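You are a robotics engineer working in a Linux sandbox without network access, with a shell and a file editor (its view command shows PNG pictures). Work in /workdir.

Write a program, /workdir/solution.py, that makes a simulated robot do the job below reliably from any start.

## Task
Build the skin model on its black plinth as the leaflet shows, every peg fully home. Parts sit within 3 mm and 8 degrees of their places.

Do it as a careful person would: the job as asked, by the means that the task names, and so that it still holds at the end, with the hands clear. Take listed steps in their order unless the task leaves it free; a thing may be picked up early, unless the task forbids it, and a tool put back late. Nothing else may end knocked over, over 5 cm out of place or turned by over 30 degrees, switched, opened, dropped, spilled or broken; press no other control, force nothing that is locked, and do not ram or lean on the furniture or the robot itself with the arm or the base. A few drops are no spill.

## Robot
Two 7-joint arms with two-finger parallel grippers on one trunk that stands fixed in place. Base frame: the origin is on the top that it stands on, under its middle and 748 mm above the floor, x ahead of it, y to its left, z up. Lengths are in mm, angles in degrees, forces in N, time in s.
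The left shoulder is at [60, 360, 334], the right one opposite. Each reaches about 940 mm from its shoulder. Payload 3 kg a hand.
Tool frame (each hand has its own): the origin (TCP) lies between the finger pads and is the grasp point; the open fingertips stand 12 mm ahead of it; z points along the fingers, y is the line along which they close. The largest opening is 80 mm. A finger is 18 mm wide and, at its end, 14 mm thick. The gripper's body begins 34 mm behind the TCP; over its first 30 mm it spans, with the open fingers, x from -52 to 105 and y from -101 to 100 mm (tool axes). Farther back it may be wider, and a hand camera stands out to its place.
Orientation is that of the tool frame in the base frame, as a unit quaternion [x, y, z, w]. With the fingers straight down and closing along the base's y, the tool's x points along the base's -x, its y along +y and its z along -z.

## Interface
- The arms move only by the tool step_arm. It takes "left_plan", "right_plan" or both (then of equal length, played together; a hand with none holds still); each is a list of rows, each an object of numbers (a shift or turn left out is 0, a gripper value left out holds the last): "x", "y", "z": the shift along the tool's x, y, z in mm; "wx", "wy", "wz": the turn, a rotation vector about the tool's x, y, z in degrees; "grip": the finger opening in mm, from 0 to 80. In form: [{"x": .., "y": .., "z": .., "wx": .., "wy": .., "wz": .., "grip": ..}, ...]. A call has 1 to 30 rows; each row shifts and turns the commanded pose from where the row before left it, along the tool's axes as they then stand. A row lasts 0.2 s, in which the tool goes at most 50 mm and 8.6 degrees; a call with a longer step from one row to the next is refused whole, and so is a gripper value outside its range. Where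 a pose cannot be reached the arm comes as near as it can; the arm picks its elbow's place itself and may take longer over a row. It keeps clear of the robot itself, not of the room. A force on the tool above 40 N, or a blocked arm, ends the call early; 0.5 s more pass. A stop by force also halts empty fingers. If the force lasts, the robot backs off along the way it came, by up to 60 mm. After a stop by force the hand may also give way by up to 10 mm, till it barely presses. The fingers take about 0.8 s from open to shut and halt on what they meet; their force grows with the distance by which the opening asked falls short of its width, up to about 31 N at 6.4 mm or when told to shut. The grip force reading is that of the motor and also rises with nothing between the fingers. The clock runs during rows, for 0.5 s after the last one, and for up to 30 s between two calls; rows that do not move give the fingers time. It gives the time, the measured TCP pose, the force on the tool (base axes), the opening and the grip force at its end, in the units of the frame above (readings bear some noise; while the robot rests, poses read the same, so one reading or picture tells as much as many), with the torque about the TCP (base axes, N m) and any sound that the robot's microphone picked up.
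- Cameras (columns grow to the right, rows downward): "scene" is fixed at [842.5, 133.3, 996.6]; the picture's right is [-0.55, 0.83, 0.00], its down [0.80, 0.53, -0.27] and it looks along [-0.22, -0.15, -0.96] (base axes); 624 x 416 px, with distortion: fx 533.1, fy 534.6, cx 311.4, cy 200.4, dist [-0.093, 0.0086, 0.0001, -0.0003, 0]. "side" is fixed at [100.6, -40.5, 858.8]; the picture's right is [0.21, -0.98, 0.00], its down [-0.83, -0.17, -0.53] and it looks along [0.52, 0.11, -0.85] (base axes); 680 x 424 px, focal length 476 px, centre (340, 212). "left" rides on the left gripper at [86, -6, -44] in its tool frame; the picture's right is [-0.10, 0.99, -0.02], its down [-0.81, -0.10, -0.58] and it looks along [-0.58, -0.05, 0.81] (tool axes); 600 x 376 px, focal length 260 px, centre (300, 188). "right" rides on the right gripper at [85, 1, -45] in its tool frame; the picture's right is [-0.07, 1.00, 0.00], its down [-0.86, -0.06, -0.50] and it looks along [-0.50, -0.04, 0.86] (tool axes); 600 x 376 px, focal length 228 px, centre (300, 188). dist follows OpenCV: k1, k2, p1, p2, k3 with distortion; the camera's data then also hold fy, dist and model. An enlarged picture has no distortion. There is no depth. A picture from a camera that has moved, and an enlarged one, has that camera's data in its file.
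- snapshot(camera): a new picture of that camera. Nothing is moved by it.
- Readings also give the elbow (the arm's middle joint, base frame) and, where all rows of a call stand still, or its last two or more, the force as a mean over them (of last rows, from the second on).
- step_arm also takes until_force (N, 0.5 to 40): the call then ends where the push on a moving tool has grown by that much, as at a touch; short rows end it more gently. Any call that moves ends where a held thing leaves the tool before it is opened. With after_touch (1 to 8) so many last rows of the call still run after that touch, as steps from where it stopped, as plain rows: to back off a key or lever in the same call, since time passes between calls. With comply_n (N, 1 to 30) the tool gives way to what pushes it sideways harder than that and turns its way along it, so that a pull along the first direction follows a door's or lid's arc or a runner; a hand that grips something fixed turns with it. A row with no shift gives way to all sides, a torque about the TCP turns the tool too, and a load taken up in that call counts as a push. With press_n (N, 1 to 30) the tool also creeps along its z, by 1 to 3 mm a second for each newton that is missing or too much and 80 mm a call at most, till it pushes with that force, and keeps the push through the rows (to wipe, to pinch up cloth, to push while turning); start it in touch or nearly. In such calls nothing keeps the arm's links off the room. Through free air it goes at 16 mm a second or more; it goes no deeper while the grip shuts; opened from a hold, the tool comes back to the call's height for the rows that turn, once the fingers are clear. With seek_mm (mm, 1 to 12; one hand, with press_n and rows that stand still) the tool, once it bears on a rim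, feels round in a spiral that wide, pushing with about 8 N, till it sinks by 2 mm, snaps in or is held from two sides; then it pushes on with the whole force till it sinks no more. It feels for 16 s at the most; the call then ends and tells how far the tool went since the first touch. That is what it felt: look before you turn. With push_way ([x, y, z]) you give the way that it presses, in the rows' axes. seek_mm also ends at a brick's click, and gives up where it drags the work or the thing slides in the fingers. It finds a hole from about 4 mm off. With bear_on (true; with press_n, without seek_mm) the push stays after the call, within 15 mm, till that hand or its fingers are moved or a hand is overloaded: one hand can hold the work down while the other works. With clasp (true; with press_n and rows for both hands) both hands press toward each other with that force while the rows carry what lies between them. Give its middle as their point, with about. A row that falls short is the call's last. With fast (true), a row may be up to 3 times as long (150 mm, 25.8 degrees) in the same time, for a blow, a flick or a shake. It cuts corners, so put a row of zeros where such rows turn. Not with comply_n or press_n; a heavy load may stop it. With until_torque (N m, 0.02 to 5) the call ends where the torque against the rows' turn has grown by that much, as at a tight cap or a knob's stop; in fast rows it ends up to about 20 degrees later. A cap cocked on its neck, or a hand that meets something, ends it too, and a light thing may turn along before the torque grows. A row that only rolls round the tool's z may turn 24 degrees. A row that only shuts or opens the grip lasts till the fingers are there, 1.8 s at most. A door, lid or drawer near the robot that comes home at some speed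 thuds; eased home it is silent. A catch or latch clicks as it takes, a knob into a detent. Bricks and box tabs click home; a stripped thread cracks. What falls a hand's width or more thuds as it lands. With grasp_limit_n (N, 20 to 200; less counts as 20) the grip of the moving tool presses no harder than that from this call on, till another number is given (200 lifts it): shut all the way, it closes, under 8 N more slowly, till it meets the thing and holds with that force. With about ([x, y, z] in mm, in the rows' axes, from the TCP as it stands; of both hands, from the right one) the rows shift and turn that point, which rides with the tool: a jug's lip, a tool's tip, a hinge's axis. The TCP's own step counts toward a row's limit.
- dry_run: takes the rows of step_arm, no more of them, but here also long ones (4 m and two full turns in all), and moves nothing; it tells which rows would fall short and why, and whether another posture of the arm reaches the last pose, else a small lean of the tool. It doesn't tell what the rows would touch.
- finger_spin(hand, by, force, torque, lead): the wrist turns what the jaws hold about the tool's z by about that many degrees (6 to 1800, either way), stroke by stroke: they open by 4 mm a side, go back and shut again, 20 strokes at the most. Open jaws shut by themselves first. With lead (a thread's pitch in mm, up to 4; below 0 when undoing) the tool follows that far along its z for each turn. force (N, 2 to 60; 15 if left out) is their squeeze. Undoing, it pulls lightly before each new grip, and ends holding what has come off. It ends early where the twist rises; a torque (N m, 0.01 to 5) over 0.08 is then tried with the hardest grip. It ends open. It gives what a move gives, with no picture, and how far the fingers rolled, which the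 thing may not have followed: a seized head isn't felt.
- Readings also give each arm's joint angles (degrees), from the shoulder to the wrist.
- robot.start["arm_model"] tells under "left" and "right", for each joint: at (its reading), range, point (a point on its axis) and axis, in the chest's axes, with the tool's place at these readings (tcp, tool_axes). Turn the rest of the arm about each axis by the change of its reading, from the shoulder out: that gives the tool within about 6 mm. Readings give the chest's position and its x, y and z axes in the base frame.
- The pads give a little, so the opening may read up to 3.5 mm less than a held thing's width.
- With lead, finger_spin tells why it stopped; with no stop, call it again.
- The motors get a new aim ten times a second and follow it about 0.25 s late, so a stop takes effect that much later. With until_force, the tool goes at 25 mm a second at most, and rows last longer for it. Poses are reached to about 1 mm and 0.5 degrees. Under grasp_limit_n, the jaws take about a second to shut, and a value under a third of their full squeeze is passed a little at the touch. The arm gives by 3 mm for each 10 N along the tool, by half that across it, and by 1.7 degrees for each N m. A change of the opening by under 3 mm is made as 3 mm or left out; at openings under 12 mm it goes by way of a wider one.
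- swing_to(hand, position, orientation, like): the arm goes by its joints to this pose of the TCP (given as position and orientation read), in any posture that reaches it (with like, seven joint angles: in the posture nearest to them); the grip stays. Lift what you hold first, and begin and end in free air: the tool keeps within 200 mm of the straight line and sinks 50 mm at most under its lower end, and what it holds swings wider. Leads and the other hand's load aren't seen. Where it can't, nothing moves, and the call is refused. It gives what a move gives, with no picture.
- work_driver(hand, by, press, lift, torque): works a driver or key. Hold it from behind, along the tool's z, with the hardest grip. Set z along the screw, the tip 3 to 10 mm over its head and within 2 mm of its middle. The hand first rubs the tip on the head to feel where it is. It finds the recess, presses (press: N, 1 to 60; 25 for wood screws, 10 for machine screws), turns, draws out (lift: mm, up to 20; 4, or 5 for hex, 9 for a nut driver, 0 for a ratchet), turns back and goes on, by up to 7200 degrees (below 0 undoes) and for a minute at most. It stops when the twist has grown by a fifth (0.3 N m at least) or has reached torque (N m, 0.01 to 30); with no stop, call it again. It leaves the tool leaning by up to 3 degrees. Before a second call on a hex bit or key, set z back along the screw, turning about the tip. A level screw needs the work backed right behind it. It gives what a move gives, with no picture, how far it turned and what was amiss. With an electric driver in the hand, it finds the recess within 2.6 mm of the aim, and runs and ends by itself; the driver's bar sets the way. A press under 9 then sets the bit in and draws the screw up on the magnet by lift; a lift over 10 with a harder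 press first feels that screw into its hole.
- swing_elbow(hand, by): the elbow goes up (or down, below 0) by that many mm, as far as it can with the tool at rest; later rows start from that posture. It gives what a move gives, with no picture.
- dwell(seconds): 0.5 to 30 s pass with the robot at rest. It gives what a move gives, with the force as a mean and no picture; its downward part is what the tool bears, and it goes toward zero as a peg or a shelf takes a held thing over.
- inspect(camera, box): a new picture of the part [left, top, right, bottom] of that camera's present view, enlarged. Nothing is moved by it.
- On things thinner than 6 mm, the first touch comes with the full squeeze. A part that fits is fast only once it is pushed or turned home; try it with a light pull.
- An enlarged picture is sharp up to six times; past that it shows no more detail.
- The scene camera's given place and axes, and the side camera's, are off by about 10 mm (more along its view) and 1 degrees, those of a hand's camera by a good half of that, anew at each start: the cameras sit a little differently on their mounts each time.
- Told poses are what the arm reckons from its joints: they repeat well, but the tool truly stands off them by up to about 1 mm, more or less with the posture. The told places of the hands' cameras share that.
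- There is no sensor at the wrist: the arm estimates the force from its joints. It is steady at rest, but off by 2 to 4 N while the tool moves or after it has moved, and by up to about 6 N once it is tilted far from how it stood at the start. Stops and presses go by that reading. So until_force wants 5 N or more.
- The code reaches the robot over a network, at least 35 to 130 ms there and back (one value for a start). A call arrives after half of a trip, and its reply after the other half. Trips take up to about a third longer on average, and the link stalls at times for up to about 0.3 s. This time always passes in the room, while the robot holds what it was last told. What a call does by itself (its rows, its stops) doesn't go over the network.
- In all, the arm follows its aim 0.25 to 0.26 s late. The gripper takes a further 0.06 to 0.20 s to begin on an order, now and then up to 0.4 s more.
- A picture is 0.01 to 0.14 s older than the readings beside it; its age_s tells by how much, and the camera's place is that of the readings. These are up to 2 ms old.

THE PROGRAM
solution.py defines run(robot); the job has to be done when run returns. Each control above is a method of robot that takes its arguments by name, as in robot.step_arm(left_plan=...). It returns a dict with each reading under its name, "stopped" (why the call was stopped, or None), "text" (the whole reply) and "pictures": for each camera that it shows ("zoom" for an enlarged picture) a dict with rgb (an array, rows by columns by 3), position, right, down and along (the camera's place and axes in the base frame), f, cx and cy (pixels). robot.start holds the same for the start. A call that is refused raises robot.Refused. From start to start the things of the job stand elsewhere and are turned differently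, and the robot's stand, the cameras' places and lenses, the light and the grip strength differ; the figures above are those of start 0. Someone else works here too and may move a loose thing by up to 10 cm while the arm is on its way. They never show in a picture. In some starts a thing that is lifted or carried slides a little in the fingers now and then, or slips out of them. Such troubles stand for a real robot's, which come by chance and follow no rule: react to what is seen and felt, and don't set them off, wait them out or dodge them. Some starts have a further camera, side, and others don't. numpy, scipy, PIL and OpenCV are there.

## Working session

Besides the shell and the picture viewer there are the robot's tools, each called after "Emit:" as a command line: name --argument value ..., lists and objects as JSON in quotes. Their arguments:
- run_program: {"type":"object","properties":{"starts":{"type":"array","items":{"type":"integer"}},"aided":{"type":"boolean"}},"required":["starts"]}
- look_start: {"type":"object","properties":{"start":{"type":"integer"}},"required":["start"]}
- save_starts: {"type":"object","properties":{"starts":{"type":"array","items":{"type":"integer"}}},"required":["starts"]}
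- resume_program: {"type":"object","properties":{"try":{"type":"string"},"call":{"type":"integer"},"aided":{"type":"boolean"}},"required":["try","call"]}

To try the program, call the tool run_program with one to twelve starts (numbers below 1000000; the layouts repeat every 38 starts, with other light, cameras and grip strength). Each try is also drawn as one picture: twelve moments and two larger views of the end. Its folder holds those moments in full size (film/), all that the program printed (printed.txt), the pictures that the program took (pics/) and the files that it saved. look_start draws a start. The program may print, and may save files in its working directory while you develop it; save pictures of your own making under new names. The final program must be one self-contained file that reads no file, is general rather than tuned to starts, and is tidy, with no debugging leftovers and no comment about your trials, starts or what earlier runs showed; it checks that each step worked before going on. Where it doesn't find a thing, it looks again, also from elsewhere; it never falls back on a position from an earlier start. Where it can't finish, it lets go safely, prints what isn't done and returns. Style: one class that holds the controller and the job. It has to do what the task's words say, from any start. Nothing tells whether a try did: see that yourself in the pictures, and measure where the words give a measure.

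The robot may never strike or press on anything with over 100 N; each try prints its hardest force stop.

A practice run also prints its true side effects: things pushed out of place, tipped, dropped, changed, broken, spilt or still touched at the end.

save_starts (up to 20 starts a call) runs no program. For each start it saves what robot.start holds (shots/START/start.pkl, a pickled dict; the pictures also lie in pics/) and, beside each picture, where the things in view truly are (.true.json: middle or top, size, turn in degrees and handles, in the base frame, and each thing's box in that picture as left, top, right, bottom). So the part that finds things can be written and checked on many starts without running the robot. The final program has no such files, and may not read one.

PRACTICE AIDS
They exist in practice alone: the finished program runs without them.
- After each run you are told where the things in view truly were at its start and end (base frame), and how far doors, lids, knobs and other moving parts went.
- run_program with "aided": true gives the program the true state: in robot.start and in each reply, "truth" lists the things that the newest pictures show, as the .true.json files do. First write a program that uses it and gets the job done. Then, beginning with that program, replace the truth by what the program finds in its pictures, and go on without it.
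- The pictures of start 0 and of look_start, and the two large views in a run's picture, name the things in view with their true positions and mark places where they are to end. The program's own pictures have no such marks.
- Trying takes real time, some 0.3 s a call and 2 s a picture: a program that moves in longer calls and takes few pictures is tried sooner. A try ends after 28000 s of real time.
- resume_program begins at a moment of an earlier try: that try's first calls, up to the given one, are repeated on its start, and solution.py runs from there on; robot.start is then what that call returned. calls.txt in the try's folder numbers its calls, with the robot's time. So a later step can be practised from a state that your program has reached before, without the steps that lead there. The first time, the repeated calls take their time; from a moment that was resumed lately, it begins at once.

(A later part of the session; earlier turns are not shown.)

```bash
cd /workdir && cat src/50_seeing.py src/60_moving.py
```

```text
    # ------------------------------------------------------------ measuring in pictures

    def camera_at(self, hand, tool):
        """The hand's camera as it stands with the tool at this pose."""
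        return Record(**dict(vars(self.cameras[hand]), pose=tool @ self.mounts[hand] @ self.mount_error[hand]))

    def look(self, hand, points=None):
        """Takes a picture: the whole view, or the part of it that shows these points."""
        if points is None:
            picture = self.robot.snapshot(camera=hand)['pictures'][hand]
        else:
            camera = self.camera_at(hand, self.tool(hand))
            pixels = np.clip(project(camera, points)[0], 0, camera.size)
            half = camera.size / 2 * np.clip(((np.ptp(pixels, axis=0) + 20) / camera.size).max(), 1 / 6, 1)
            centre = np.clip((pixels.min(0) + pixels.max(0)) / 2, half, camera.size - half)
            corners = np.r_[centre - half, centre + half].round().astype(int).tolist()
            picture = self.robot.inspect(camera=hand, box=corners)['pictures']['zoom']
        return self.as_view(hand, picture)

    def as_view(self, hand, picture):
        view = read_camera(picture)
        view.pose = view.pose @ self.mount_error[hand]
        view.hand, view.rgb = hand, np.ascontiguousarray(picture['rgb'], np.uint8)
        view.screens = gripper(self.tool(hand), self.gap(hand)) + self.body(OTHER[hand])
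        develop(view, self.white[hand])
        return view

    def rescale(self, scale):
        self.scale = scale
        self.shapes.update({name: scaled(shape, scale) for name, shape in SHAPES.items()})

    def edges_of(self, view, name, span):
        return match_edges(view, name, self.shapes[name], self.poses[name], self.things(name, 'board', 'table'), span)

    def fit(self, views, loose, spans, fixed=(), shake=0.01, calibrate=False):
        """Moves things so that their edges meet those in the views, seeking ever less widely.

        `loose` gives each thing's uncertainty: (mm, degrees), or six values and the frame that they
        hold in.  `fixed` things only steady the views, each of which may be off by `shake` mm.
        With `calibrate`, the cameras' mounts and the kit's scale are fitted as well.
        """
        spreads, axes = [], {}
        for name, spread in loose.items():
            own_frame = np.ndim(spread[1]) == 2
            axes[name] = spread[1] if own_frame else frame(self.middle(name))
            spreads.append(spread[0] if own_frame else np.repeat(spread, 3))
        spreads += [np.repeat([shake, shake / 6], 3)] * len(views)
        spreads += [np.repeat([8, 1] if calibrate else [1e-4, 1e-5], 3)] * 2
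        spreads = np.r_[(np.array(spreads) * np.repeat([1, np.pi / 180], 3)).ravel(), 0.05 if calibrate else 1e-7]
        slots = {key: slice(6 * i, 6 * i + 6) for i, key in enumerate([*loose, *range(len(views)), *HANDS])}
        moved = np.zeros(len(spreads))

        for span in spans:
            rows, matches = [], []
            for (i, view), name in itertools.product(enumerate(views), [*loose, *fixed]):
                match = self.edges_of(view, name, span if name in loose else min(span, 3))
                if match is not None:
                    row = np.zeros((len(match.points), len(spreads)))
                    if name in loose:
                        row[:, slots[name]] = effect(match, axes[name])
                    row[:, slots[i]] = row[:, slots[view.hand]] = -effect(match, view.pose)
                    row[:, -1] = ((match.points - self.poses[name][:3, 3]) * match.across).sum(1)
                    rows.append(row * spreads)
                    matches.append((match.offset, match.strength, np.hypot(0.15, 0.4 * match.pixel)))
            if not rows:
                return
            rows, (offset, strength, noise) = np.vstack(rows), np.hstack(matches)
            noise, step = np.hypot(noise, span / 5), np.zeros(len(spreads))
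            for slack in (3, 2, 1.3, 1.3):
                weight = 0.25 * strength / noise ** 2 / (1 + ((offset - rows @ step) / (slack * noise)) ** 2) ** 2
                step = np.linalg.solve((rows.T * weight) @ rows + np.eye(len(step)), rows.T @ (weight * offset) - moved)
            moved += step
            change = {key: nudged(np.eye(4), (step * spreads)[slot], np.zeros(3)) for key, slot in slots.items()}
            for name in loose:
                self.poses[name] = axes[name] @ change[name] @ inverse(axes[name]) @ self.poses[name]
            for i, view in enumerate(views):
                view.pose = view.pose @ change[view.hand] @ change[i]
            if calibrate:
                self.mount_error = {hand: self.mount_error[hand] @ change[hand] for hand in HANDS}
                self.rescale(self.scale * (1 + step[-1] * spreads[-1]))

    def snap(self, views, name, spread, axes, span):
        """Moves a part to wherever within `span` mm its edges meet the most of those in the views.
        `spread` is its uncertainty along and about the given axes."""
        matches = [match for match in (self.edges_of(view, name, span) for view in views) if match]
        if not matches:
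            return
        spread = np.array(spread) * np.repeat([1, np.pi / 180], 3)
        effects = np.vstack([effect(match, axes) * spread / match.stride[:, None] for match in matches])
        some = self.rng.permutation(len(effects))[:900]
        effects, profiles = effects[some], np.vstack([match.profile for match in matches])[some]
        stride, results = np.median(np.concatenate([match.stride for match in matches])), []
        for start in range(4):
            step = self.rng.normal(size=6) * 0.5 * bool(start)
            for blur in (span / 5, span / 10, 0.6):
                table = ndimage.gaussian_filter1d(profiles, max(blur / stride, 0.8), axis=1, mode='constant')
                for way in np.vstack([np.eye(6), unit(self.rng.normal(size=(8, 6)) ** 3), np.eye(6)]):
                    steps = step + np.outer(np.r_[0, self.rng.normal(size=12) / 6, self.rng.uniform(-2, 2, 24)], way)
                    columns = np.clip(steps @ effects.T + PROFILE + 1.5, 0, 2 * PROFILE + 2).astype(int)
                    merits = table[np.arange(len(table)), columns].sum(1) * (1 - 0.004 * (steps ** 2).sum(1))
                    step = steps[merits.argmax()]
            results.append((merits.max(), step))
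        step = max(results, key=lambda result: result[0])[1] * spread
        self.poses[name] = axes @ nudged(np.eye(4), step, np.zeros(3)) @ inverse(axes) @ self.poses[name]

    def evidence(self, views, name):
        """How many of a thing's edge points the views should show, the share of them that they do
        show, and the share of its surface that has its colour."""
        found, coloured = [[]], [[]]
        for view in views:
            match = self.edges_of(view, name, 1.5)
            if match is not None:
                found.append(match.strength * np.exp(-(match.offset / np.hypot(0.6, 0.7 * match.pixel)) ** 4))
                inner = apply(self.poses[name], self.shapes[name].inner)
                inner = inner[in_sight(view, inner, self.things(name, 'board', 'table'))]
                if len(inner) and name in COLOURS:
                    coloured.append(sample(colour_mask(view, name), project(view, inner)[0]) / 255)
        found, coloured = np.concatenate(found), np.concatenate(coloured)
        return Record(count=len(found), edges=found.sum() / (len(found) + 3), colour=coloured.sum() / (len(coloured) + 1))

    # ------------------------------------------------------------ finding things

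    def find_board(self, views):
        """Balances the colours on the table, finds board and plinth and calibrates on them."""
        bare = box(np.arange(350, 650, 15), np.r_[-600:-380:15, 390:610:15], (0,))
        for hand in HANDS:
            own = [view for view in views if view.hand == hand]
            shades = [sample(view.rgb, project(view, bare)[0])[in_sight(view, bare, [])] for view in own]
            self.white[hand] = np.median(np.vstack(shades), axis=0)
            for view in own:
                develop(view, self.white[hand])
        blue = ndimage.binary_opening(agreement(views, 'board', [3])[0] > 0.45, iterations=2)
        labels, count = ndimage.label(ndimage.binary_dilation(blue, iterations=12))
        if not count:
            raise Setback('the board is not to be seen')
        blue &= labels == np.bincount(labels[blue]).argmax()
        centre, size, yaw = cv2.minAreaRect(grid_points(np.argwhere(blue), 0)[:, :2].astype(np.float32))
        self.rescale(np.clip(max(size) / 660, 0.88, 1.1))
        board = frame((*centre, 3)) @ turn('z', (yaw + 90 * (size[0] < size[1])) % 180)
        self.poses.update(board=board)
        self.fit(views, {'board': ((20, 20, 10, 0.3, 0.3, 3), board)}, (20, 14, 10, 7), calibrate=True)
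        board = self.poses['board']
        self.poses.update(holders=board, plinth=board @ frame((0, -40 * self.scale, 0)))
        self.calibrate(views, ('board', 'holders', 'plinth'), (9, 7, 5, 3, 2, 1))
        if min(self.evidence(views, name).edges for name in ('holders', 'plinth')) < 0.4:
            raise Setback('the plinth is not to be seen')

    def calibrate(self, views, names, spans):
        level = ((5, 5, 5, 0.1, 0.1, 2), self.poses['plinth'])
        loose = {name: level if name in ('board', 'holders', 'plinth') else (3, 3) for name in names}
        self.fit(views, loose, spans, calibrate=True)
        self.poses['table'] = frame((0, 0, self.poses['plinth'][2, 3] + self.shapes['board'].low[2]))

    def find_leaflet(self, views):
        """Finds the leaflet, which leans behind the board, so as to keep clear of it."""
        points = triangulated_features(views) - (0, 0, self.table_height())
        behind = apply(inverse(self.poses['board']), points)[:, 1] > 130
        points = points[behind & (points[:, 0] > 40) & (abs(points[:, 2] - 140) < 125) & (abs(points[:, 1]) < 450)]
        best = (20, None)
        for yaw in np.arange(-35, 35, 0.5):
            x, y, z = apply(turn('z', -yaw), points).T
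            foot = x + z * 150 / 266
            on_sheet = abs(foot - np.median(foot)) < 3 if len(foot) else foot
            if on_sheet.sum() > best[0]:
                place = np.median(foot[on_sheet]), np.percentile(y[on_sheet], (0.5, 99.5)).mean(), self.table_height()
                best = on_sheet.sum(), turn('z', yaw) @ frame(place)
        if best[1] is None:
            raise Setback('the leaflet is not to be seen')
        self.poses['leaflet'] = best[1]

    def map_table(self, views):
        """Marks the table's extent, and the cells on it that are bare."""
        bare = sum(agreement(views, name, [self.table_height() + 3])[0] for name in ('table', 'board')) > 0.55
        labels, _ = ndimage.label(ndimage.binary_closing(ndimage.binary_opening(bare, iterations=3), iterations=5))
        cells = np.argwhere(labels == np.bincount(labels[labels > 0]).argmax())[:, ::-1].astype(np.int32)
        self.table = cv2.fillConvexPoly(np.zeros(bare.shape, np.uint8), cv2.convexHull(cells), 1) > 0
        self.bare = self.table & ndimage.binary_closing(bare, iterations=1)

    def colour_volume(self, views, name):
        """Where over the table the views agree on the part's colour, outside all known things."""
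        heights = np.arange(GRID_ORIGIN[2], 125, CELL)
        volume = agreement(views, name, heights) ** 2
        volume *= ndimage.binary_dilation(self.table, iterations=4)
        cells = np.argwhere(volume > 0.12)
        points = cells[:, ::-1] * CELL + GRID_ORIGIN
        for other in set(self.poses) - {name}:
            shape, local = self.shapes[other], apply(inverse(self.poses[other]), points)
            margin = {'leaflet': 6, 'board': 0, 'table': -1}.get(other, 1.5)
            near = np.flatnonzero(((local > shape.low - 6) & (local < shape.high + 6)).all(1))
            for chunk in np.array_split(near, len(near) // 20000 + 1):
                volume[tuple(cells[chunk[depth_outside(shape, local[chunk]) < margin]].T)] = 0
        return volume

    def guess_by_colour(self, volume, shape, rest):
        """Merits, middles and rotations near `rest` with which the shape would fill the coloured space."""
        probes = np.vstack([shape.inner, shape.halo]) - shape.middle
        signs = np.r_[np.full(len(shape.inner), 1 / len(shape.inner)), np.full(len(shape.halo), -1 / len(shape.halo))]

        def climb(guess, shift, lean, spin):
            steps = self.rng.normal(size=(70, 6)) * np.r_[shift, shift, shift / 2, np.radians([lean, lean, spin])]
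            steps[0] = 0
            places, rotations = guess[1] + steps[:, :3], Rotation.from_rotvec(steps[:, 3:]).as_matrix() @ guess[2]
            points = probes @ np.swapaxes(rotations, 1, 2) + places[:, None]
            fill = ndimage.map_coordinates(volume, ((points - GRID_ORIGIN) / CELL).T[::-1], order=1).T @ signs
            return fill.max(), places[fill.argmax()], rotations[fill.argmax()]

        *sides, height = np.ptp(apply(rest, shape.corners), axis=0) / CELL
        mass = ndimage.uniform_filter(volume ** 2, (int(height), *[int(max(sides) / 2) + 2] * 2), mode='constant')
        heap = ndimage.gaussian_filter(mass.max(0), max(sides) / 5)
        peaks = np.argwhere((heap == ndimage.maximum_filter(heap, 9)) & (heap > max(0.02 * heap.max(), 1e-4)))
        for y, x in sorted(peaks, key=lambda cell: -heap[tuple(cell)])[:10]:
            level = np.average(np.arange(len(volume)), weights=mass[:, y, x] ** 2 + 1e-12)
            place = np.array([x, y, level]) * CELL + GRID_ORIGIN
            starts = [climb((0, place, (turn('z', yaw) @ rest)[:3, :3]), max(sides) / 6 + 2, 3, 8) for yaw in range(0, 360, 20)]
            for guess in sorted(starts, key=lambda g: -g[0])[:3]:
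                for size in (6, 5, 4, 3, 2, 1.5, 1):
                    guess = climb(guess, size, *[min(size * 70 / shape.radius, 10)] * 2)
                yield guess

    def guess_by_outline(self, views, volume, rest):
        """The same for the nerve ending, whose colour hardly differs from the table's."""
        bulb = NERVE_OUTLINE[NERVE_OUTLINE[:, 1].argmax(), 0] * self.scale
        places = np.argwhere(volume > 0.5)[:, ::-1] * CELL + GRID_ORIGIN
        lying = rest[2, 2] < 0.5
        places = places[abs(places[:, 2] - self.table_height() - (17 if lying else 50)) < 19]
        for yaw in range(0, 360, 15 if lying else 360):
            rotation = (turn('z', yaw) @ rest)[:3, :3]
            some = places[self.rng.random(len(places)) < (0.4 if lying else 1)]
            merits = outline_match(views, NERVE_OUTLINE * self.scale - (bulb, 0), some, rotation[:, 2])
            for i in np.argsort(-merits)[:20 if lying else 300]:
                yield merits[i], some[i] + rotation @ (self.shapes['nerve'].middle - (0, 0, bulb)), rotation

    def likely_poses(self, views, name):
        """Distinct poses that a part may have: a few for each way that it can rest."""
        shape, volume = self.shapes[name], self.colour_volume(views, name)
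        for rest in PARTS[name].rests:
            guesses = self.guess_by_outline(views, volume, rest) if name == 'nerve' else self.guess_by_colour(volume, shape, rest)
            guesses, poses = sorted(guesses, key=lambda guess: -guess[0]), []
            for merit, place, rotation in guesses:
                pose = frame(place, rotation) @ frame(-shape.middle)
                apart = (depth_outside(shape, apply(inverse(other) @ pose, shape.corners)).max() for other in poses)
                if merit > 0.4 * guesses[0][0] and len(poses) < 8 and min(apart, default=99) > 3 + shape.radius / 8:
                    poses.append(pose)
            yield poses

    def credibility(self, views, name):
        """How well the views bear out a part's pose, from 0 to 1."""
        seen = self.evidence(views, name)
        return seen.edges * min(1, seen.colour + 0.35) * min(1, seen.count / 80)

    def trails_on(self, views, name):
        """How clearly a part's colour goes on past its ends, as that of a lead would, from 0 to 1."""
        across = np.arange(-6, 7, 1.5)
        points = apply(self.poses[name], box(across, across, (-12, self.shapes[name].high[2] + 12)))
        seen = [in_sight(view, points, self.things()) for view in views]
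        coloured = [sample(colour_mask(view, name), project(view, points)[0]) / 255 for view in views]
        return (np.multiply(seen, coloured).sum(0) / (np.sum(seen, axis=0) + 0.5)).max() ** 2

    def could_rest(self, name):
        """Whether a part's pose lets it lie on something, without sinking in or standing on its tip."""
        pose, others = self.poses[name], self.things(name, 'leaflet')
        inner = apply(pose, self.shapes[name].inner)
        buried = sum(depth_outside(other, apply(inverse(place), inner)) < -1.5 for other, place in others)
        on_tip = pose[2, 2] < -0.9 and bool(PARTS[name].spares)
        sunk = np.mean(buried > 0) > 0.45 or height_range(self.thing(name))[0] < self.table_height() - 4
        return clearance(self.thing(name), others) < 4 and not sunk and not on_tip

    def pin_down(self, views, name):
        """Fits a part whose pose is known only roughly."""
        shape = self.shapes[name]
        size = shape.high - shape.low
        spread = np.r_[2 + size / 14, np.minimum(700 / np.sqrt(size @ size - size ** 2), 14)]
        for span in (spread[:3].max() + 3, 6):
            self.snap(views, name, spread, self.poses[name] @ frame(shape.middle), span)
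        self.fit(views, {name: (3, 5)}, (2, 1.5, 1))

    def turn_right_way(self, views, name):
        """Of the poses that give a part nearly the same outline, takes the one whose details show."""
        centre, found = frame((0, 0, PARTS[name].height * self.scale / 2)), self.poses[name]
        up = np.eye(3)[abs(found[2, :3]).argmax()] * np.sign(found[2, :3])
        options = []
        for change in [None] + [aligning(up, found[2, :3]) @ flip for flip in PARTS[name].flips]:
            if change is not None:
                self.poses[name] = found @ centre @ change @ inverse(centre)
                self.pin_down(views, name)
            seen = self.evidence(views, name)
            options.append((self.could_rest(name), (seen.edges - 0.45) * seen.count, self.poses[name]))
        self.poses[name] = max(options, key=lambda option: option[:2])[2]

    def detect(self, views, name):
        """Seeks a part anywhere in the views; tells whether it was found."""
        best = (0.4, None)
        for guesses in self.likely_poses(views, name):
            fitted = []
            for guess in guesses:
                self.poses[name] = guess
                self.pin_down(views, name)
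                fitted.append((self.credibility(views, name), self.poses[name]))
            for merit, pose in sorted(fitted, key=lambda option: -option[0])[:3]:
                if merit > max(0.25, best[0] - 0.2):
                    self.poses[name] = pose
                    self.turn_right_way(views, name)
                    merit = self.credibility(views, name) * (1 - 0.5 * self.trails_on(views, name))
                    option = merit * self.could_rest(name), self.poses[name]
                    best = max(best, option, key=lambda option: option[0])
            if best[0] > 0.7:
                break
        self.poses.pop(name, None)
        if best[1] is not None:
            self.poses[name] = best[1]
        return name in self.poses

    # ------------------------------------------------------------ moving

    def command(self, control, **arguments):
        """Runs one control and keeps its readings; tells whether it ran to its end."""
        try:
            reply = control(**arguments)
        except self.robot.Refused as refusal:
            raise Setback(f'a move was refused: {refusal}') from refusal
        self.state.update(reply)
        if self.load:
            name, hand = self.load.name, self.load.hand
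            self.poses[name] = self.tool(hand) @ self.load.pose
            if self.gap(hand) < 1.5 or 'left the tool' in (reply['stopped'] or ''):
                self.load = None
                del self.poses[name]
                raise Setback(f'the {PARTS[name].title} slipped out of the fingers')
        return not reply['stopped']

    def play(self, hand, rows, **options):
        return all(self.command(self.robot.step_arm, **{hand + '_plan': rows[i:i + 30]}, **options)
                   for i in range(0, len(rows), 30))

    def set_grip(self, hand, opening):
        if abs(self.gap(hand) - opening) > 2:
            self.play(hand, [{'grip': float(opening)}])

    def move(self, hand, *targets, pace=40, **options):
        """Moves the tool in straight lines through the targets; tells whether nothing stopped it."""
        poses = [self.tool(hand)]
        for target in targets:
            poses += between(poses[-1], target, pace)
        steps = [inverse(a) @ b for a, b in zip(poses, poses[1:])]
        steps = [np.r_[step[:3, 3], np.degrees(rotation_between(UPRIGHT, step))].tolist() for step in steps]
        return self.play(hand, [dict(zip(('x', 'y', 'z', 'wx', 'wy', 'wz'), step)) for step in steps], **options)

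    def go(self, hand, *targets, **options):
        """A move that has to arrive."""
        if not self.move(hand, *targets, **options):
            raise Setback(f'the {hand} hand met something on its way')
        distance, angle = separation(self.tool(hand), targets[-1])
        if distance > 12 or angle > 5:
            raise Setback(f'the {hand} hand fell short of its aim')

    def settle(self, hand, target):
        """Closes in on a pose near by until it is met exactly."""
        self.go(hand, target, until_force=12)
        for _ in range(5):
            distance, angle = separation(self.tool(hand), raised(target, 0.7 * (self.tool(hand) - target)[2, 3]))
            if distance < 0.4 and angle < 0.25:
                break
            tool = self.tool(hand)
            self.move(hand, nudged(tool, 0.65 * np.r_[(target - tool)[:3, 3], rotation_between(tool, target)], tool[:3, 3]))

    def overhead(self, tool, height=SWING_HEIGHT):
        """The pose lifted until all of the gripper is that high over the table."""
        floor = self.table_height() if 'table' in self.poses else 0
        return raised(tool, max(0, floor + height - height_range(gripper(tool, 80))[0]))

    def rise(self, hand):
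        """Takes a hand straight up, and then aside if the other arm is in its way."""
        target = self.overhead(self.tool(hand))
        if target[2, 3] > self.tool(hand)[2, 3] + 15:
            self.move(hand, raised(self.tool(hand), 5), raised(self.tool(hand), 15), target)
        if target[2, 3] > self.tool(hand)[2, 3] + 15:
            away = unit((self.tool(hand) - self.tool(OTHER[hand]))[:3, 3] * (1, 1, 0))
            self.go(hand, frame(50 * away) @ target, until_force=10)

    def swing(self, hand, tool, joints=None):
        """Takes an empty hand, high over everything, to above this pose."""
        self.rise(hand)
        tool, arm = self.overhead(tool), self.arms[hand]
        if max(separation(self.tool(hand), tool)) > 3:
            like = postures(arm, [tool]) if joints is None else reach(arm, [tool], [joints])
            if not self.command(self.robot.swing_to, hand=hand, position=tool[:3, 3].tolist(), like=like[0][0].tolist(),
                                orientation=Rotation.from_matrix(tool[:3, :3]).as_quat().tolist()):
                raise Setback(f'the {hand} arm was stopped in a swing')

    def park(self, hand):
        self.swing(hand, frame(np.multiply(PARKING, (1, SIDE[hand], 1))) @ fingers_down(0))
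        self.set_grip(hand, 80)

    def lower(self, hand, target):
        """Goes straight down: briskly over all things, then feeling its way."""
        top = self.overhead(target, 150)
        if target[2, 3] + 5 < top[2, 3] < self.tool(hand)[2, 3]:
            self.go(hand, top, pace=30)
        self.go(hand, target, until_force=10)

    def carry(self, target):
        """Lifts the load and takes it, clear over all that is on the way, to the tool's target."""
        hand, others, routes = self.load.hand, self.things(self.load.name), []

        def is_clear(tool):
            bodies = gripper(tool, self.gap(hand)) + [(self.shapes[self.load.name], tool @ self.load.pose)]
            return clearance(bodies, others, CARRY_ROOM) >= CARRY_ROOM

        for long_way in (False, True):
            poses = [self.tool(hand)] + between(self.tool(hand), target, 22, long_way)
            heights = [pose[2, 3] + next(h for h in itertools.count(0, 8) if is_clear(raised(pose, h))) for pose in poses]
            heights = np.minimum(np.maximum.accumulate(heights), np.maximum.accumulate(heights[::-1])[::-1])
            poses = [raised(pose, h - pose[2, 3]) for pose, h in zip(poses, ndimage.maximum_filter1d(heights, 3))]
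            joints, least = [self.joints(hand)], 99
            for pose in poses:
                joints, margin = reach(self.arms[hand], [pose], joints, 10)
                least = min(least, margin[0])
            routes.append((least, poses))
            if least > 3:
                break
        route = max(routes, key=lambda option: option[0])[1]
        self.go(hand, route[0], pace=12)
        self.go(hand, *route[1:])
        if route[-1][2, 3] > target[2, 3] + 1:
            self.go(hand, target, until_force=10)
```

```bash
cd /workdir && cat src/70_planning.py src/80_job.py
```

```text
    # ------------------------------------------------------------ planning

    def crowding(self, tool, width, world, loose):
        """Rates the room for the open gripper: a cost, the opening and the loose parts in its way."""
        options = []
        palm_room = {name: clearance([(PALM, tool)], [(self.shapes[name], pose)], 25) for name, pose in world.items()}
        for spare in (16, 8):
            option = Record(tool=tool, opening=width + spare, cost=(16 - spare) / 12, in_way=set())
            fingers = gripper(tool, option.opening)[1:]
            for name, pose in world.items():
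                finger_room = clearance(fingers, [(self.shapes[name], pose)], 8)
                if finger_room > 1.2 and palm_room[name] > 4:
                    option.cost += 2.5 * (1 / finger_room - 1 / 8) * (name not in ('table', 'board'))
                    option.cost += 16 * (1 / palm_room[name] - 1 / 25)
                else:
                    option.cost += 10 if name in loose else np.inf
                    option.in_way.add(name)
            options.append(option)
            if option.cost < 0.7:
                break
        return min(options, key=lambda option: option.cost)

    def stations(self, tools, width, world, loose):
        """Those of the tool poses that a hand can take up, each with its hand, posture and cost."""
        options = [self.crowding(tool, width, world, loose) for tool in tools]
        options = [Record(**vars(option), index=i) for i, option in enumerate(options) if option.cost < np.inf]
        things, stations = [(self.shapes[name], pose) for name, pose in world.items()], []
        for hand in HANDS if options else ():
            arm = self.arms[hand]
            joints, margins = postures(arm, [option.tool for option in options])
            margins = np.minimum(margins, reach(arm, [self.overhead(option.tool) for option in options], joints, 12)[1])
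            for option, posture, margin in zip(options, joints, margins):
                if margin > 6 and clearance(limb(arm, posture)[3:], things, 10) >= 10:
                    strain = max(0, 15 / margin - 0.6) + max(0, -SIDE[hand] * option.tool[1, 3]) / 400
                    stations.append(Record(**dict(vars(option), cost=option.cost + strain), hand=hand, joints=posture))
        return stations

    def grips(self, name, pose):
        """Ways to hold a part that lies at this pose, the plainest first.  Each has a cost, the width
        between the fingers, and the part's twin poses with the tool's pose for each."""
        part, lying, ways = PARTS[name], abs(pose[2, 2]) < 0.8, []
        if part.round and lying:
            pose = pose @ turn('z', np.degrees(np.arctan2(pose[2, 1], pose[2, 0])))
        twins = [pose @ twin for twin in part.twins]
        if name == 'oil':
            twins += [twin @ frame((0, 0, part.height * self.scale)) @ turn('x', 180) for twin in twins]
        for (roll, x, z, width), pitch in itertools.product(part.holds, PITCHES):
            grip = frame(np.multiply((x, 0, z), self.scale)) @ fingers_down(roll, pitch)
            level = [twin for twin in twins if abs((twin @ grip)[2, 1]) < (0.2 if part.round else 0.5)]
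            level = [twin for twin in level if (twin @ grip)[2, 2] < -0.55]
            by_stud = z - 12 > part.height
            most = 1.5 if by_stud else 13 if lying else min(9, part.height - z + 7)
            for lift in [abs(pitch) / 10] if by_stud else (0, 3, 6, 9, 11, 13):
                if level and lift <= most:
                    tools = [raised(twin @ grip, lift) for twin in level]
                    if clearance([(PALM, tools[0])], [(self.shapes[name], level[0])], 3) >= 3:
                        cost = abs(x) / 15 + abs(pitch) / 18 + lift / 5 + (width != part.holds[0][3]) + 3 * by_stud
                        ways.append(Record(cost=cost, width=width * self.scale, twins=level, tools=tools,
                                           shallow=by_stud or lying and lift > 7))
        return sorted(ways, key=lambda way: way.cost)

    def plan(self, name, seat, world, loose):
        """The best way to take a part from where it lies in this world to the seat, or None."""
        goals = [world[seat.host] @ seat.pose @ twin for twin in PARTS[name].twins]
        others = {other: pose for other, pose in world.items() if other != name}
        arriving = [(self.shapes[name], raised(goals[0], height)) for height in (0, 15, 30)]
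        on_seat = {other for other in loose if other in others and clearance(arriving, [(self.shapes[other], others[other])]) < 2}
        best = Record(cost=np.inf)
        for way in self.grips(name, world[name]):
            if way.cost + 0.8 > best.cost:
                break
            picks = [pick for pick in self.stations(way.tools, way.width, others, loose) if way.cost + pick.cost < best.cost]
            if not picks:
                continue
            grip = inverse(way.twins[picks[0].index]) @ picks[0].tool
            for pick, place in itertools.product(picks, self.stations([goal @ grip for goal in goals], way.width, others, loose)):
                cost = way.cost + pick.cost + place.cost + abs(pick.joints - place.joints).max() / 250
                if pick.hand == place.hand and cost < best.cost:
                    best = Record(cost=cost, name=name, hand=pick.hand, pick=pick, place=place, way=way,
                                  pose=way.twins[pick.index], in_way=pick.in_way | place.in_way | on_seat,
                                  seat=Record(**dict(vars(seat), pose=seat.pose @ PARTS[name].twins[place.index])))
        return best if best.cost < np.inf else None

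    def rehearse(self, world):
        """Goes through the rest of the job in thought; yields each part that would have to be moved first."""
        world, loose = dict(world), self.unbuilt()
        while loose:
            name = loose.pop(0)
            seat = self.seat(name)
            if name in world:
                plan = self.plan(name, seat, world, loose)
                yield from sorted(plan.in_way) if plan else [name]
            world[name] = world[seat.host] @ seat.pose

    def spare_seats(self, name):
        """Places where a part can wait, well away from the plinth, the nearest first."""
        shape, pose, board = self.shapes[name], self.poses[name], self.poses['board']
        if PARTS[name].spares:
            return [Record(host='holders', pose=frame(np.multiply((x, y, 2), self.scale)), entry=(z - 2) * self.scale)
                    for x, y, z in PARTS[name].spares[::-1]]
        others, seats = self.things(name, 'board', 'table'), []
        sole = box(*(np.arange(low - 10, high + 11, 4) for low, high in zip(shape.low[:2], shape.high[:2])), (0,))
        for x, y, yaw in self.rng.uniform((330, -500, 0), (680, 500, 360), (4000, 3)):
            place = frame((x, y, self.table_height())) @ turn('z', yaw)
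            cells = ((apply(place, sole) - GRID_ORIGIN) / CELL).T[1::-1]
            spots, edge = apply(inverse(board) @ place, sole)[:, :2], self.shapes['board'].high[:2]
            on_board = (abs(spots) < edge).all(1)
            if spots[:, 1].min() > -edge[1] and ndimage.map_coordinates(self.bare, cells, order=0).all() and on_board.all() == on_board.any():
                place = raised(place, -self.shapes['board'].low[2] * on_board[0])
                room = clearance([(shape, place)], others, 50)
                tall = clearance([(shape, place)], self.thing('plinth') + self.thing('leaflet'), 170)
                if room > 25 and tall > 100:
                    distance, angle = separation(pose, place)
                    distance += separation(self.poses['plinth'], place)[0]
                    seats.append((distance + angle - 4 * room - 5 * tall, place))
        seats.sort(key=lambda option: option[0])
        return [Record(host='table', pose=inverse(self.poses['table']) @ place, entry=0) for _, place in seats[:30:2]]

    def plan_aside(self, name):
        """A way to move a part to where it hinders nothing and can be taken when its turn comes."""
        fallback = None
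        for seat in self.spare_seats(name):
            plan = self.plan(name, seat, self.poses, self.unbuilt())
            if plan and (not plan.in_way or not fallback):
                if name not in self.rehearse(dict(self.poses, **{name: self.poses[seat.host] @ seat.pose})):
                    if not plan.in_way:
                        return plan
                    fallback = plan
        return fallback

    def vantages(self, hand, points, names):
        """Poses and postures, best first, from which a free hand sees how the named things meet
        at these points, and from another side than the other hand does."""
        arm, worker = self.arms[hand], self.body(OTHER[hand])
        target, size = points.mean(0), np.ptp(points, axis=0) / 2 + 1
        x, y, _ = self.camera_at(OTHER[hand], self.tool(OTHER[hand])).pose[:3, 3] - target

        def is_free(posture):
            own = gripper(forward(arm, posture)[0][0], 80) + limb(arm, posture)
            return clearance(own, worker, 55) >= 55 and clearance(own, self.things(), 30) >= 30

        tools, merits = [], []
        for bearing, elevation, distance, pitch in itertools.product(range(0, 360, 15), (20, 32, 46), (300, 380), (0, -25)):
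            ray = (turn('z', bearing) @ turn('y', -elevation))[:3, 0]
            tools.append(frame(target + distance * ray) @ fingers_down(bearing + 180, pitch) @ frame(-self.mounts[hand][:3, 3]))
            merits.append(1.5 * abs(np.sin(np.radians(bearing) - np.arctan2(y, x))) - elevation / 200 - distance / 1000)
        joints, margins = postures(arm, tools)
        merits, options = np.array(merits) + np.minimum(margins, 25) / 100, []
        for i in np.argsort(-merits):
            if margins[i] > 8 and len(options) < 30 and is_free(joints[i]):
                camera, shares = self.camera_at(hand, tools[i]), []
                for name in names:
                    camera.screens = []
                    edges = visible_edges(camera, self.shapes[name], self.poses[name], [])[0]
                    edges = edges[(abs(edges - target) < size).all(1)]
                    camera.screens = gripper(tools[i], 80) + worker
                    shares.append(in_sight(camera, edges, self.things(name)).sum() / (len(edges) + 1))
                options.append((merits[i] + min(shares) + np.mean(shares), i))
        for _, i in sorted(options, reverse=True):
            high, margin = reach(arm, [self.overhead(tools[i])], [joints[i]])
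            path = np.vstack([np.linspace(self.joints(hand), high[0], 10), np.linspace(high[0], joints[i], 4)])
            if margin[0] > 4 and all(map(is_free, path)):
                yield tools[i], joints[i]

    # ------------------------------------------------------------ the steps of the job

    def survey(self):
        """Looks over the whole table, each time from slightly other places, and locates every part."""
        first, views = 'leaflet' not in self.poses, []
        for hand in HANDS:
            for place, yaw, pitch in SURVEY:
                eye = (place + self.rng.uniform(-20, 20, 3)) * (1, SIDE[hand], 1)
                yaw = yaw * SIDE[hand] + self.rng.uniform(-8, 8)
                self.swing(hand, frame(eye) @ fingers_down(yaw, pitch) @ frame(-self.mounts[hand][:3, 3]))
                views.append(self.look(hand))
            self.park(hand)
        if first:
            self.find_board(views)
            self.find_leaflet(views)
        self.map_table(views)
        for name in PARTS:
            if name in self.poses and not self.is_still_there(views, name):
                del self.poses[name]
        for name in sorted(PARTS, key=lambda name: (name not in LAYERS, name in ('nerve', 'hair'))):
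            if name not in self.poses:
                self.detect(views, name)
        if first:
            self.calibrate(views, [name for name in self.poses if name in SHAPES], (1.5, 1))

    def is_still_there(self, views, name):
        """Whether the views show a part where it is thought to be."""
        pose = self.poses[name]
        self.fit(views, {name: (2, 2)}, (3, 2, 1))
        shift = np.linalg.norm(self.middle(name) - apply(pose, self.shapes[name].middle))
        credible = self.credibility(views, name) > 0.4
        self.poses[name] = pose
        return credible and shift < 3

    def check_surroundings(self, hand):
        """Makes sure that no loose part near the hand has been moved."""
        views = [self.look(hand)]
        for name in set(self.unbuilt()) & set(self.poses):
            near = np.linalg.norm(self.middle(name)[:2] - self.tool(hand)[:2, 3]) < 130 + self.shapes[name].radius
            seen = self.evidence(views, name)
            if near and seen.count > 60 and seen.edges < 0.35 and seen.colour < 0.15:
                raise Setback(f'the {PARTS[name].title} is no longer where it was')

    def bounds(self, name, margin):
        shape = self.shapes[name]
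        return apply(self.poses[name], box(*zip(shape.low - margin, shape.high + margin)))

    def locate_closely(self, hand, name, views):
        """Adds a close picture to the views and refines from them where a loose part lies."""
        views.append(self.look(hand, self.bounds(name, 10)))
        self.fit(views, {name: ((3, 3, 0.7, 1.5, 1.5, 3), frame(self.middle(name)))}, (4, 3, 2, 1))
        if self.credibility(views[-1:], name) < 0.35:
            del self.poses[name]
            raise Setback(f'the {PARTS[name].title} is no longer where it was')

    def pick(self, plan):
        name, hand, views = plan.name, plan.hand, []
        self.poses[name], grip = plan.pose, inverse(plan.pose) @ plan.pick.tool
        self.park(OTHER[hand])
        self.swing(hand, plan.pick.tool, plan.pick.joints)
        self.locate_closely(hand, name, views)
        self.check_surroundings(hand)
        self.set_grip(hand, plan.pick.opening)
        hover = height_range(self.thing(name))[1] - self.table_height() + 20
        self.lower(hand, self.overhead(self.poses[name] @ grip, hover))
        self.locate_closely(hand, name, views)
        tool = self.poses[name] @ grip
        self.settle(hand, self.overhead(tool, hover - 10))
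        if not self.move(hand, raised(tool, 4), *between(raised(tool, 4), raised(tool, -7 * plan.way.shallow), 1.5), until_force=7):
            if self.tool(hand)[2, 3] > tool[2, 3] + 3:
                raise Setback(f'the fingers met something beside the {PARTS[name].title}')
            self.move(hand, raised(self.tool(hand), 1))
        self.set_grip(hand, 0)
        if not max(plan.way.width - 4.5, 2) < self.gap(hand) < plan.way.width + 2.5:
            raise Setback(f'the fingers did not close on the {PARTS[name].title}')
        pose = inverse(self.tool(hand)) @ self.poses[name]
        self.load = Record(name=name, hand=hand, pose=pose, origin=self.poses[name])

    def watch(self, hand, points, names):
        """Brings the free hand to where it sees the work."""
        for tool, joints in itertools.islice(self.vantages(hand, points, names), 4):
            try:
                self.swing(hand, tool, joints)
                return self.lower(hand, tool)
            except Setback:
                if not self.load:
                    raise
        raise Setback('the free hand finds no view of the work')

    def joint_bounds(self, name, seat):
        """Corners of the space in which a part meets its seat."""
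        shape, goal = self.shapes[name], self.poses[seat.host] @ seat.pose
        top = (inverse(goal) @ self.poses[name])[2, 3] + min(shape.high[2], 60)
        return apply(goal, box(*zip(shape.low[:2] - 15, shape.high[:2] + 15), (-12, max(top, seat.entry + 20))))

    def measure(self, name, seat, points):
        """Measures with both cameras how a part, held or not, stands to its host."""
        views = [self.look(hand, points) for hand in HANDS]
        steady = [other for other in ('plinth', 'holders', *LAYERS) if other != name and self.is_built(other)]
        loose = {'follicle': ((0.3, 0.3, 0.3, 2, 2, 0.01), self.poses['follicle'])} if seat.host == 'follicle' else {}
        self.fit(views, loose, (3, 2), steady, shake=1.2)
        axes = self.tool(self.load.hand) if self.load else self.poses[name]
        spread = (4, 1, 4, 1.5, 7, 1.5) if self.load else (1, 1, 2, 2, 2, 1)
        for span in (12, 5) if self.load else (5,):
            self.snap(views, name, spread, axes, span)
        self.fit(views, dict(loose, **{name: (spread, axes)}), (2, 1.2, 0.8), steady, shake=0.6)
        if self.credibility(views, name) < 0.35:
            raise Setback(f'the {PARTS[name].title} does not show where it should be')
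        if self.load:
            self.load.pose = inverse(axes) @ self.poses[name]

    def tool_over(self, seat, height, behind=0):
        """The tool's pose that has the load in line with its seat, this high over it."""
        goal = self.poses[seat.host] @ frame((0, behind, height)) @ seat.pose
        return goal @ inverse(self.load.pose)

    def insert(self, plan):
        """Carries the load to its seat and pushes it home."""
        name, hand, seat = plan.name, plan.hand, plan.seat
        self.carry(self.tool_over(seat, seat.entry + CARRY_ROOM + 1, (CARRY_ROOM + 2) * (name in LAYERS[1:])))
        self.watch(OTHER[hand], self.joint_bounds(name, seat), (name, seat.host))
        for force in (10, 16, 24):
            self.measure(name, seat, self.joint_bounds(name, seat))
            self.go(hand, self.tool_over(seat, seat.entry + 12), self.tool_over(seat, seat.entry + 6), until_force=10)
            self.measure(name, seat, self.joint_bounds(name, seat))
            self.settle(hand, self.tool_over(seat, seat.entry + 2.5))
            self.move(hand, self.tool_over(seat, -force), pace=2, until_force=force)
            self.measure(name, seat, np.vstack([self.joint_bounds(name, seat), self.bounds(name, 0)]))
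            if self.is_seated(name, seat):
                return
            self.go(hand, raised(self.tool(hand), self.tool_over(seat, seat.entry + 14)[2, 3] - self.tool(hand)[2, 3]), pace=6)
        raise Setback(f'the {PARTS[name].title} does not go home')

    def set_down(self, pose):
        """Carries the load to over this pose and lowers it until it rests."""
        tool = pose @ inverse(self.load.pose)
        self.carry(raised(tool, CARRY_ROOM + 1))
        self.move(self.load.hand, raised(tool, -8), pace=2, until_force=7)

    def release(self, opening):
        hand, self.load = self.load.hand, None
        self.set_grip(hand, opening)

    def transfer(self, plan):
        """Takes a part to its seat, lets go and checks that it stays there."""
        name, hand, seat = plan.name, plan.hand, plan.seat
        self.pick(plan)
        if seat.entry:
            self.insert(plan)
        else:
            self.set_down(self.poses[seat.host] @ seat.pose)
        self.release(plan.place.opening)
        clear = self.overhead(self.tool(hand), height_range(self.thing(name))[1] - self.table_height() + 20)
        self.go(hand, clear, pace=10)
        if seat.entry:
            self.measure(name, seat, np.vstack([self.joint_bounds(name, seat), self.bounds(name, 0)]))
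            if not self.is_seated(name, seat):
                raise Setback(f'the {PARTS[name].title} did not stay home')
            self.park(OTHER[hand])
        else:
            self.locate_closely(hand, name, [])

    def set_aside(self, name, waiting=()):
        """Moves a part out of the way, and before it any that keep the hand from it."""
        plan = self.plan_aside(name)
        if plan and plan.in_way and not plan.in_way & set(waiting):
            for other in sorted(plan.in_way):
                self.set_aside(other, (name, *waiting))
            plan = self.plan_aside(name)
        if not plan or plan.in_way:
            raise Setback(f'there is no room to take hold of the {PARTS[name].title}')
        self.transfer(plan)

    def assemble(self):
        """Makes room for all that is still to be built, then builds it in order."""
        for _ in PARTS:
            hindrance = next(self.rehearse(self.poses), None)
            if not hindrance:
                break
            self.set_aside(hindrance)
        for name in self.unbuilt():
            if name not in self.poses:
                raise Setback(f'the {PARTS[name].title} is not to be seen')
            plan = self.plan(name, self.seat(name), self.poses, [])
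            if not plan:
                raise Setback(f'there is no room to fit the {PARTS[name].title}')
            self.transfer(plan)

    def let_go(self):
        """Puts back whatever is held and takes both hands away."""
        with contextlib.suppress(Setback):
            if self.load:
                self.set_down(self.load.origin)
        self.load = None
        for hand in HANDS:
            if self.state[hand + '_finger_force'] > 3:
                self.set_grip(hand, min(self.gap(hand) + 12, 80))
        for hand in HANDS[::-1]:
            with contextlib.suppress(Setback):      # one arm may have to wait for the other to leave
                self.park(hand)
        for hand in HANDS[::-1]:
            self.park(hand)

    def build(self):
        for _ in range(ROUNDS):
            try:
                self.let_go()
                self.survey()
                if not self.unbuilt():
                    print('The skin model is built.')
                    return
                self.assemble()
            except Setback as setback:
                print(f'Looking again, as {setback}.')
        with contextlib.suppress(Setback):
            self.let_go()
        print('Not fitted:', ', '.join(PARTS[name].title for name in self.unbuilt()) or 'nothing')


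def run(robot):
    SkinModelBuilder(robot).build()
```

```bash
cd /workdir; cat offline.py t.py t2.py par.sh d.sh show.py ed.py; nproc; free -g
```

```text
import pickle,cv2,numpy as np,time
from PIL import Image
import core as K
from tr import truth
np.set_printoptions(precision=2,suppress=True,linewidth=200)
TN={'fat':'fat layer','dermis':'dermis block','epidermis':'epidermis layer','horny':'horny layer','artery':'artery loop','vein':'vein loop','sweat':'sweat gland','nerve':'nerve ending','follicle':'hair follicle','oil':'oil gland','hair':'hair shaft','plinth':'model plinth'}
def tposes(s):
    T=truth(s); sc=T['model plinth']['size'][0]/270; out={}
    for n,m in TN.items():
        t=T[m]
        if t['tilt']<8: out[n]=K.frame(t['centre'])@K.turn('z',t['yaw'])@K.frame(-sc*K.SHAPES[n].middle)
    out['board']=out['holders']=out['plinth']@K.frame((0,40*sc,0))
    return out,sc
def grid(ims,cols,name='v/a.png'):
    ims=list(ims)
    while len(ims)%cols: ims.append(ims[0]*0)
    Image.fromarray(np.vstack([np.hstack(ims[i:i+cols]) for i in range(0,len(ims),cols)]).astype(np.uint8)).save(name)
class Fake:
    def __init__(s,n): s.start=pickle.load(open(f'shots/{n}/start.pkl','rb'))
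    def snapshot(s,camera): return s.start
def load(s):
    B=K.SkinModelBuilder(Fake(s)); V=[]
    for p in pickle.load(open(f'runs/010_start{s}/log.pkl','rb'))[1:]:
        B.state.update(p['st']); V.append(B.as_view(p['cam'],p))
    return B,V
def err(B,n,t):
    P=B.poses[n]; c=B.middle(n); yaw=np.degrees(np.arctan2(P[1,0],P[0,0])); tilt=np.degrees(np.arccos(P[2,2]))
    m=180 if n in('vein','artery') else 360
    dy=(yaw-t['yaw']+m/2)%m-m/2 if n in('vein','artery','fat','dermis','epidermis','horny','plinth') else 0
    return np.r_[c-t['centre'],dy,tilt-t['tilt']]
def draw(B,v,names=None,k=2,span=1.5):
    im=cv2.resize(v.rgb,None,fx=k,fy=k,interpolation=cv2.INTER_CUBIC)
    for n in names or B.poses:
        m=B.edges_of(v,n,span)
        if m is None: continue
        ok=m.strength*np.exp(-(m.offset/np.hypot(.6,.7*m.pixel))**4)>.5
        for q,o in zip(K.project(v,m.points)[0],ok): cv2.circle(im,tuple(((q+.5)*k-.5).round().astype(int)),1,(0,255,0) if o else (255,0,255),-1)
    return im

def world(s):
    B=K.SkinModelBuilder(Fake(s)); T=truth(s); tp,sc=tposes(s); B.rescale(sc); B.poses=tp
    for n in K.PARTS:
        t=T[TN[n]]
        if n not in tp:
            R=K.turn('z',t['yaw'])@K.turn('x',t['tilt'] if t['tilt']>45 else 0); tp[n]=K.frame(t['centre'])@R@K.frame(-sc*K.SHAPES[n].middle)
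    tp['table']=K.frame((0,0,tp['plinth'][2,3]-8*sc))
    l=[t for k,t in T.items() if 'leaflet' in k]
    c=l[0]['centre'] if l else (220,0)
    tp['leaflet']=K.frame((c[0]+100,c[1],tp['table'][2,3]))
    g=K.grid_points(np.argwhere(np.ones(K.GRID_SIZE[::-1])),0); B.table=B.bare=((abs(g[:,1])<480)&(g[:,0]<tp['board'][0,3]+175)).reshape(K.GRID_SIZE[::-1])
    if os.path.exists(f'w/{s}.pkl'): B.poses,sc,B.table,B.bare=pickle.load(open(f'w/{s}.pkl','rb')); B.rescale(sc)
    return B
def pdesc(p):
    if not p: return None
    g=K.inverse(p.pose)@p.pick.tool
    return '%s %s c%.1f x%.0f z%.0f p%.0f o%.0f/%.0f %s'%(p.name,p.hand[0],p.cost,g[0,3],g[2,3],np.degrees(np.arccos(np.clip(-g[2,2],-1,1))),p.pick.opening-p.way.width,p.place.opening-p.way.width,p.in_way or '')
import glob,copy,os
class Run:
    def __init__(s,d):
        s.d=d=glob.glob(f'runs/{d}')[0]; s.meta,s.marks=pickle.load(open(d+'/meta.pkl','rb')); s.start=pickle.load(open(d+'/start.pkl','rb'))
        s.files=sorted((f for f in glob.glob(d+'/pics/*.png')),key=lambda f:int(os.path.basename(f).split('_')[0]))[-len(s.meta):]
        s.B=K.SkinModelBuilder(s)
    def snapshot(s,camera): return Fake(0).start
    def at(s,i,mem=None):
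        m=copy.deepcopy(mem or s.meta[i][2]); s.B.state.update(m.pop('state')); vars(s.B).update(m); s.B.rescale(s.B.scale)
        for k in s.marks:
            if k[1]<=i: s.B.table,s.B.bare=k[3:5]
        return s.B
    def view(s,i):
        s.at(i); h,p,_=s.meta[i]; return s.B.as_view(h,dict(p,rgb=np.array(Image.open(s.files[i]).convert('RGB'))))
    def views(s,a,b):
        V=[s.view(i) for i in range(a,b)]; return s.at(a),V
from offline import *
import sys,os
for s in map(int,sys.argv[1:]):
    B,V=load(s); T=truth(s); B.find_board(V); B.find_leaflet(V); B.map_table(V)
    for n in sorted(K.PARTS, key=lambda name: (name not in K.LAYERS, name in ('nerve', 'hair'))): B.detect(V,n)
    B.calibrate(V, [name for name in B.poses if name in K.SHAPES], (1.5, 1))
    print(s,[(n,err(B,n,T[TN[n]]).round(1)) for n in K.PARTS if n not in B.poses or abs(err(B,n,T[TN[n]])).max()>3.5], B.poses['leaflet'][:2,3], T.get('skin model leaflet',{}).get('centre'))
    pickle.dump((B.poses,B.scale,B.table,B.bare),open(f'w/{s}.pkl','wb'))
from offline import *
import sys
for s in map(int,sys.argv[1:]):
    B=world(s); t=time.time(); out=[]
    def tr(p):
        B.poses[p.name]=B.poses[p.seat.host]@p.seat.pose
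        aside=p.seat.host in('table','holders')
        if aside or p.cost>4.9: out.append(pdesc(p)+('->%s'%B.middle(p.name)[:2].round() if aside else ''))
    B.transfer=tr
    try: B.assemble()
    except K.Setback as e: out.append('FAIL '+str(e))
    print(s,'%.0fs'%(time.time()-t),'; '.join(out))
#!/bin/bash
export OMP_NUM_THREADS=1 OPENBLAS_NUM_THREADS=1
f=$1; shift; printf '%s\n' "$@" | xargs -P2 -I{} sh -c "python3 $f {} > /tmp/par_{}.txt 2>&1"; for s in "$@"; do cat /tmp/par_$s.txt; done
#!/bin/bash
grep -v "detect.*cred 0.[6-9]" runs/$1/dbg.txt | sed -E 's/stopped in row ([0-9]+) \([a-z]+ hand\): /r\1 /; s/the force on the tool changed by as much as[a-z ]*/touch /; s/ +/ /g; s/\[ /[/g; s/ \]/]/g; s/-0\.([] ])/0\1/g; s/([0-9])\.([] ])/\1\2/g; s/([-[ ])0\./\1./g; s/unbuilt .(.[a-z]*.).*/next \1/; s/^ ?[0-9]+ [0-9]+ //' | cut -c1-140
import sys
from offline import *
R=Run(sys.argv[1]); ims=[]
for a in sys.argv[2:]:
    im=np.array(Image.open(R.files[int(a)]).convert('RGB')); cv2.putText(im,a,(5,20),0,.7,(255,255,0),2); ims.append(im)
grid(ims,2 if len(ims) in(2,4) else 3)
import glob
def rep(a,b,cnt=1):
    hits=[(f,open(f).read()) for f in sorted(glob.glob('/workdir/src/*.py'))]
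    n=sum(s.count(a) for f,s in hits)
    assert n==cnt or (cnt is None and n), (n,a)
    for f,s in hits:
        if a in s: open(f,'w').write(s.replace(a,b))
def sub(a,b,new):
    "replace from marker a up to marker b (None: end of file)"
    hits=[(f,open(f).read()) for f in sorted(glob.glob('/workdir/src/*.py'))]; hits=[(f,s) for f,s in hits if a in s]
    assert len(hits)==1 and hits[0][1].count(a)==1,(len(hits),a)
    f,s=hits[0]; i=s.index(a); j=s.index(b,i+1) if b else len(s); open(f,'w').write(s[:i]+new+s[j:])
2
               total        used        free      shared  buff/cache   available
Mem:               3           0           3           0           0           3
Swap:              0           0           0
```

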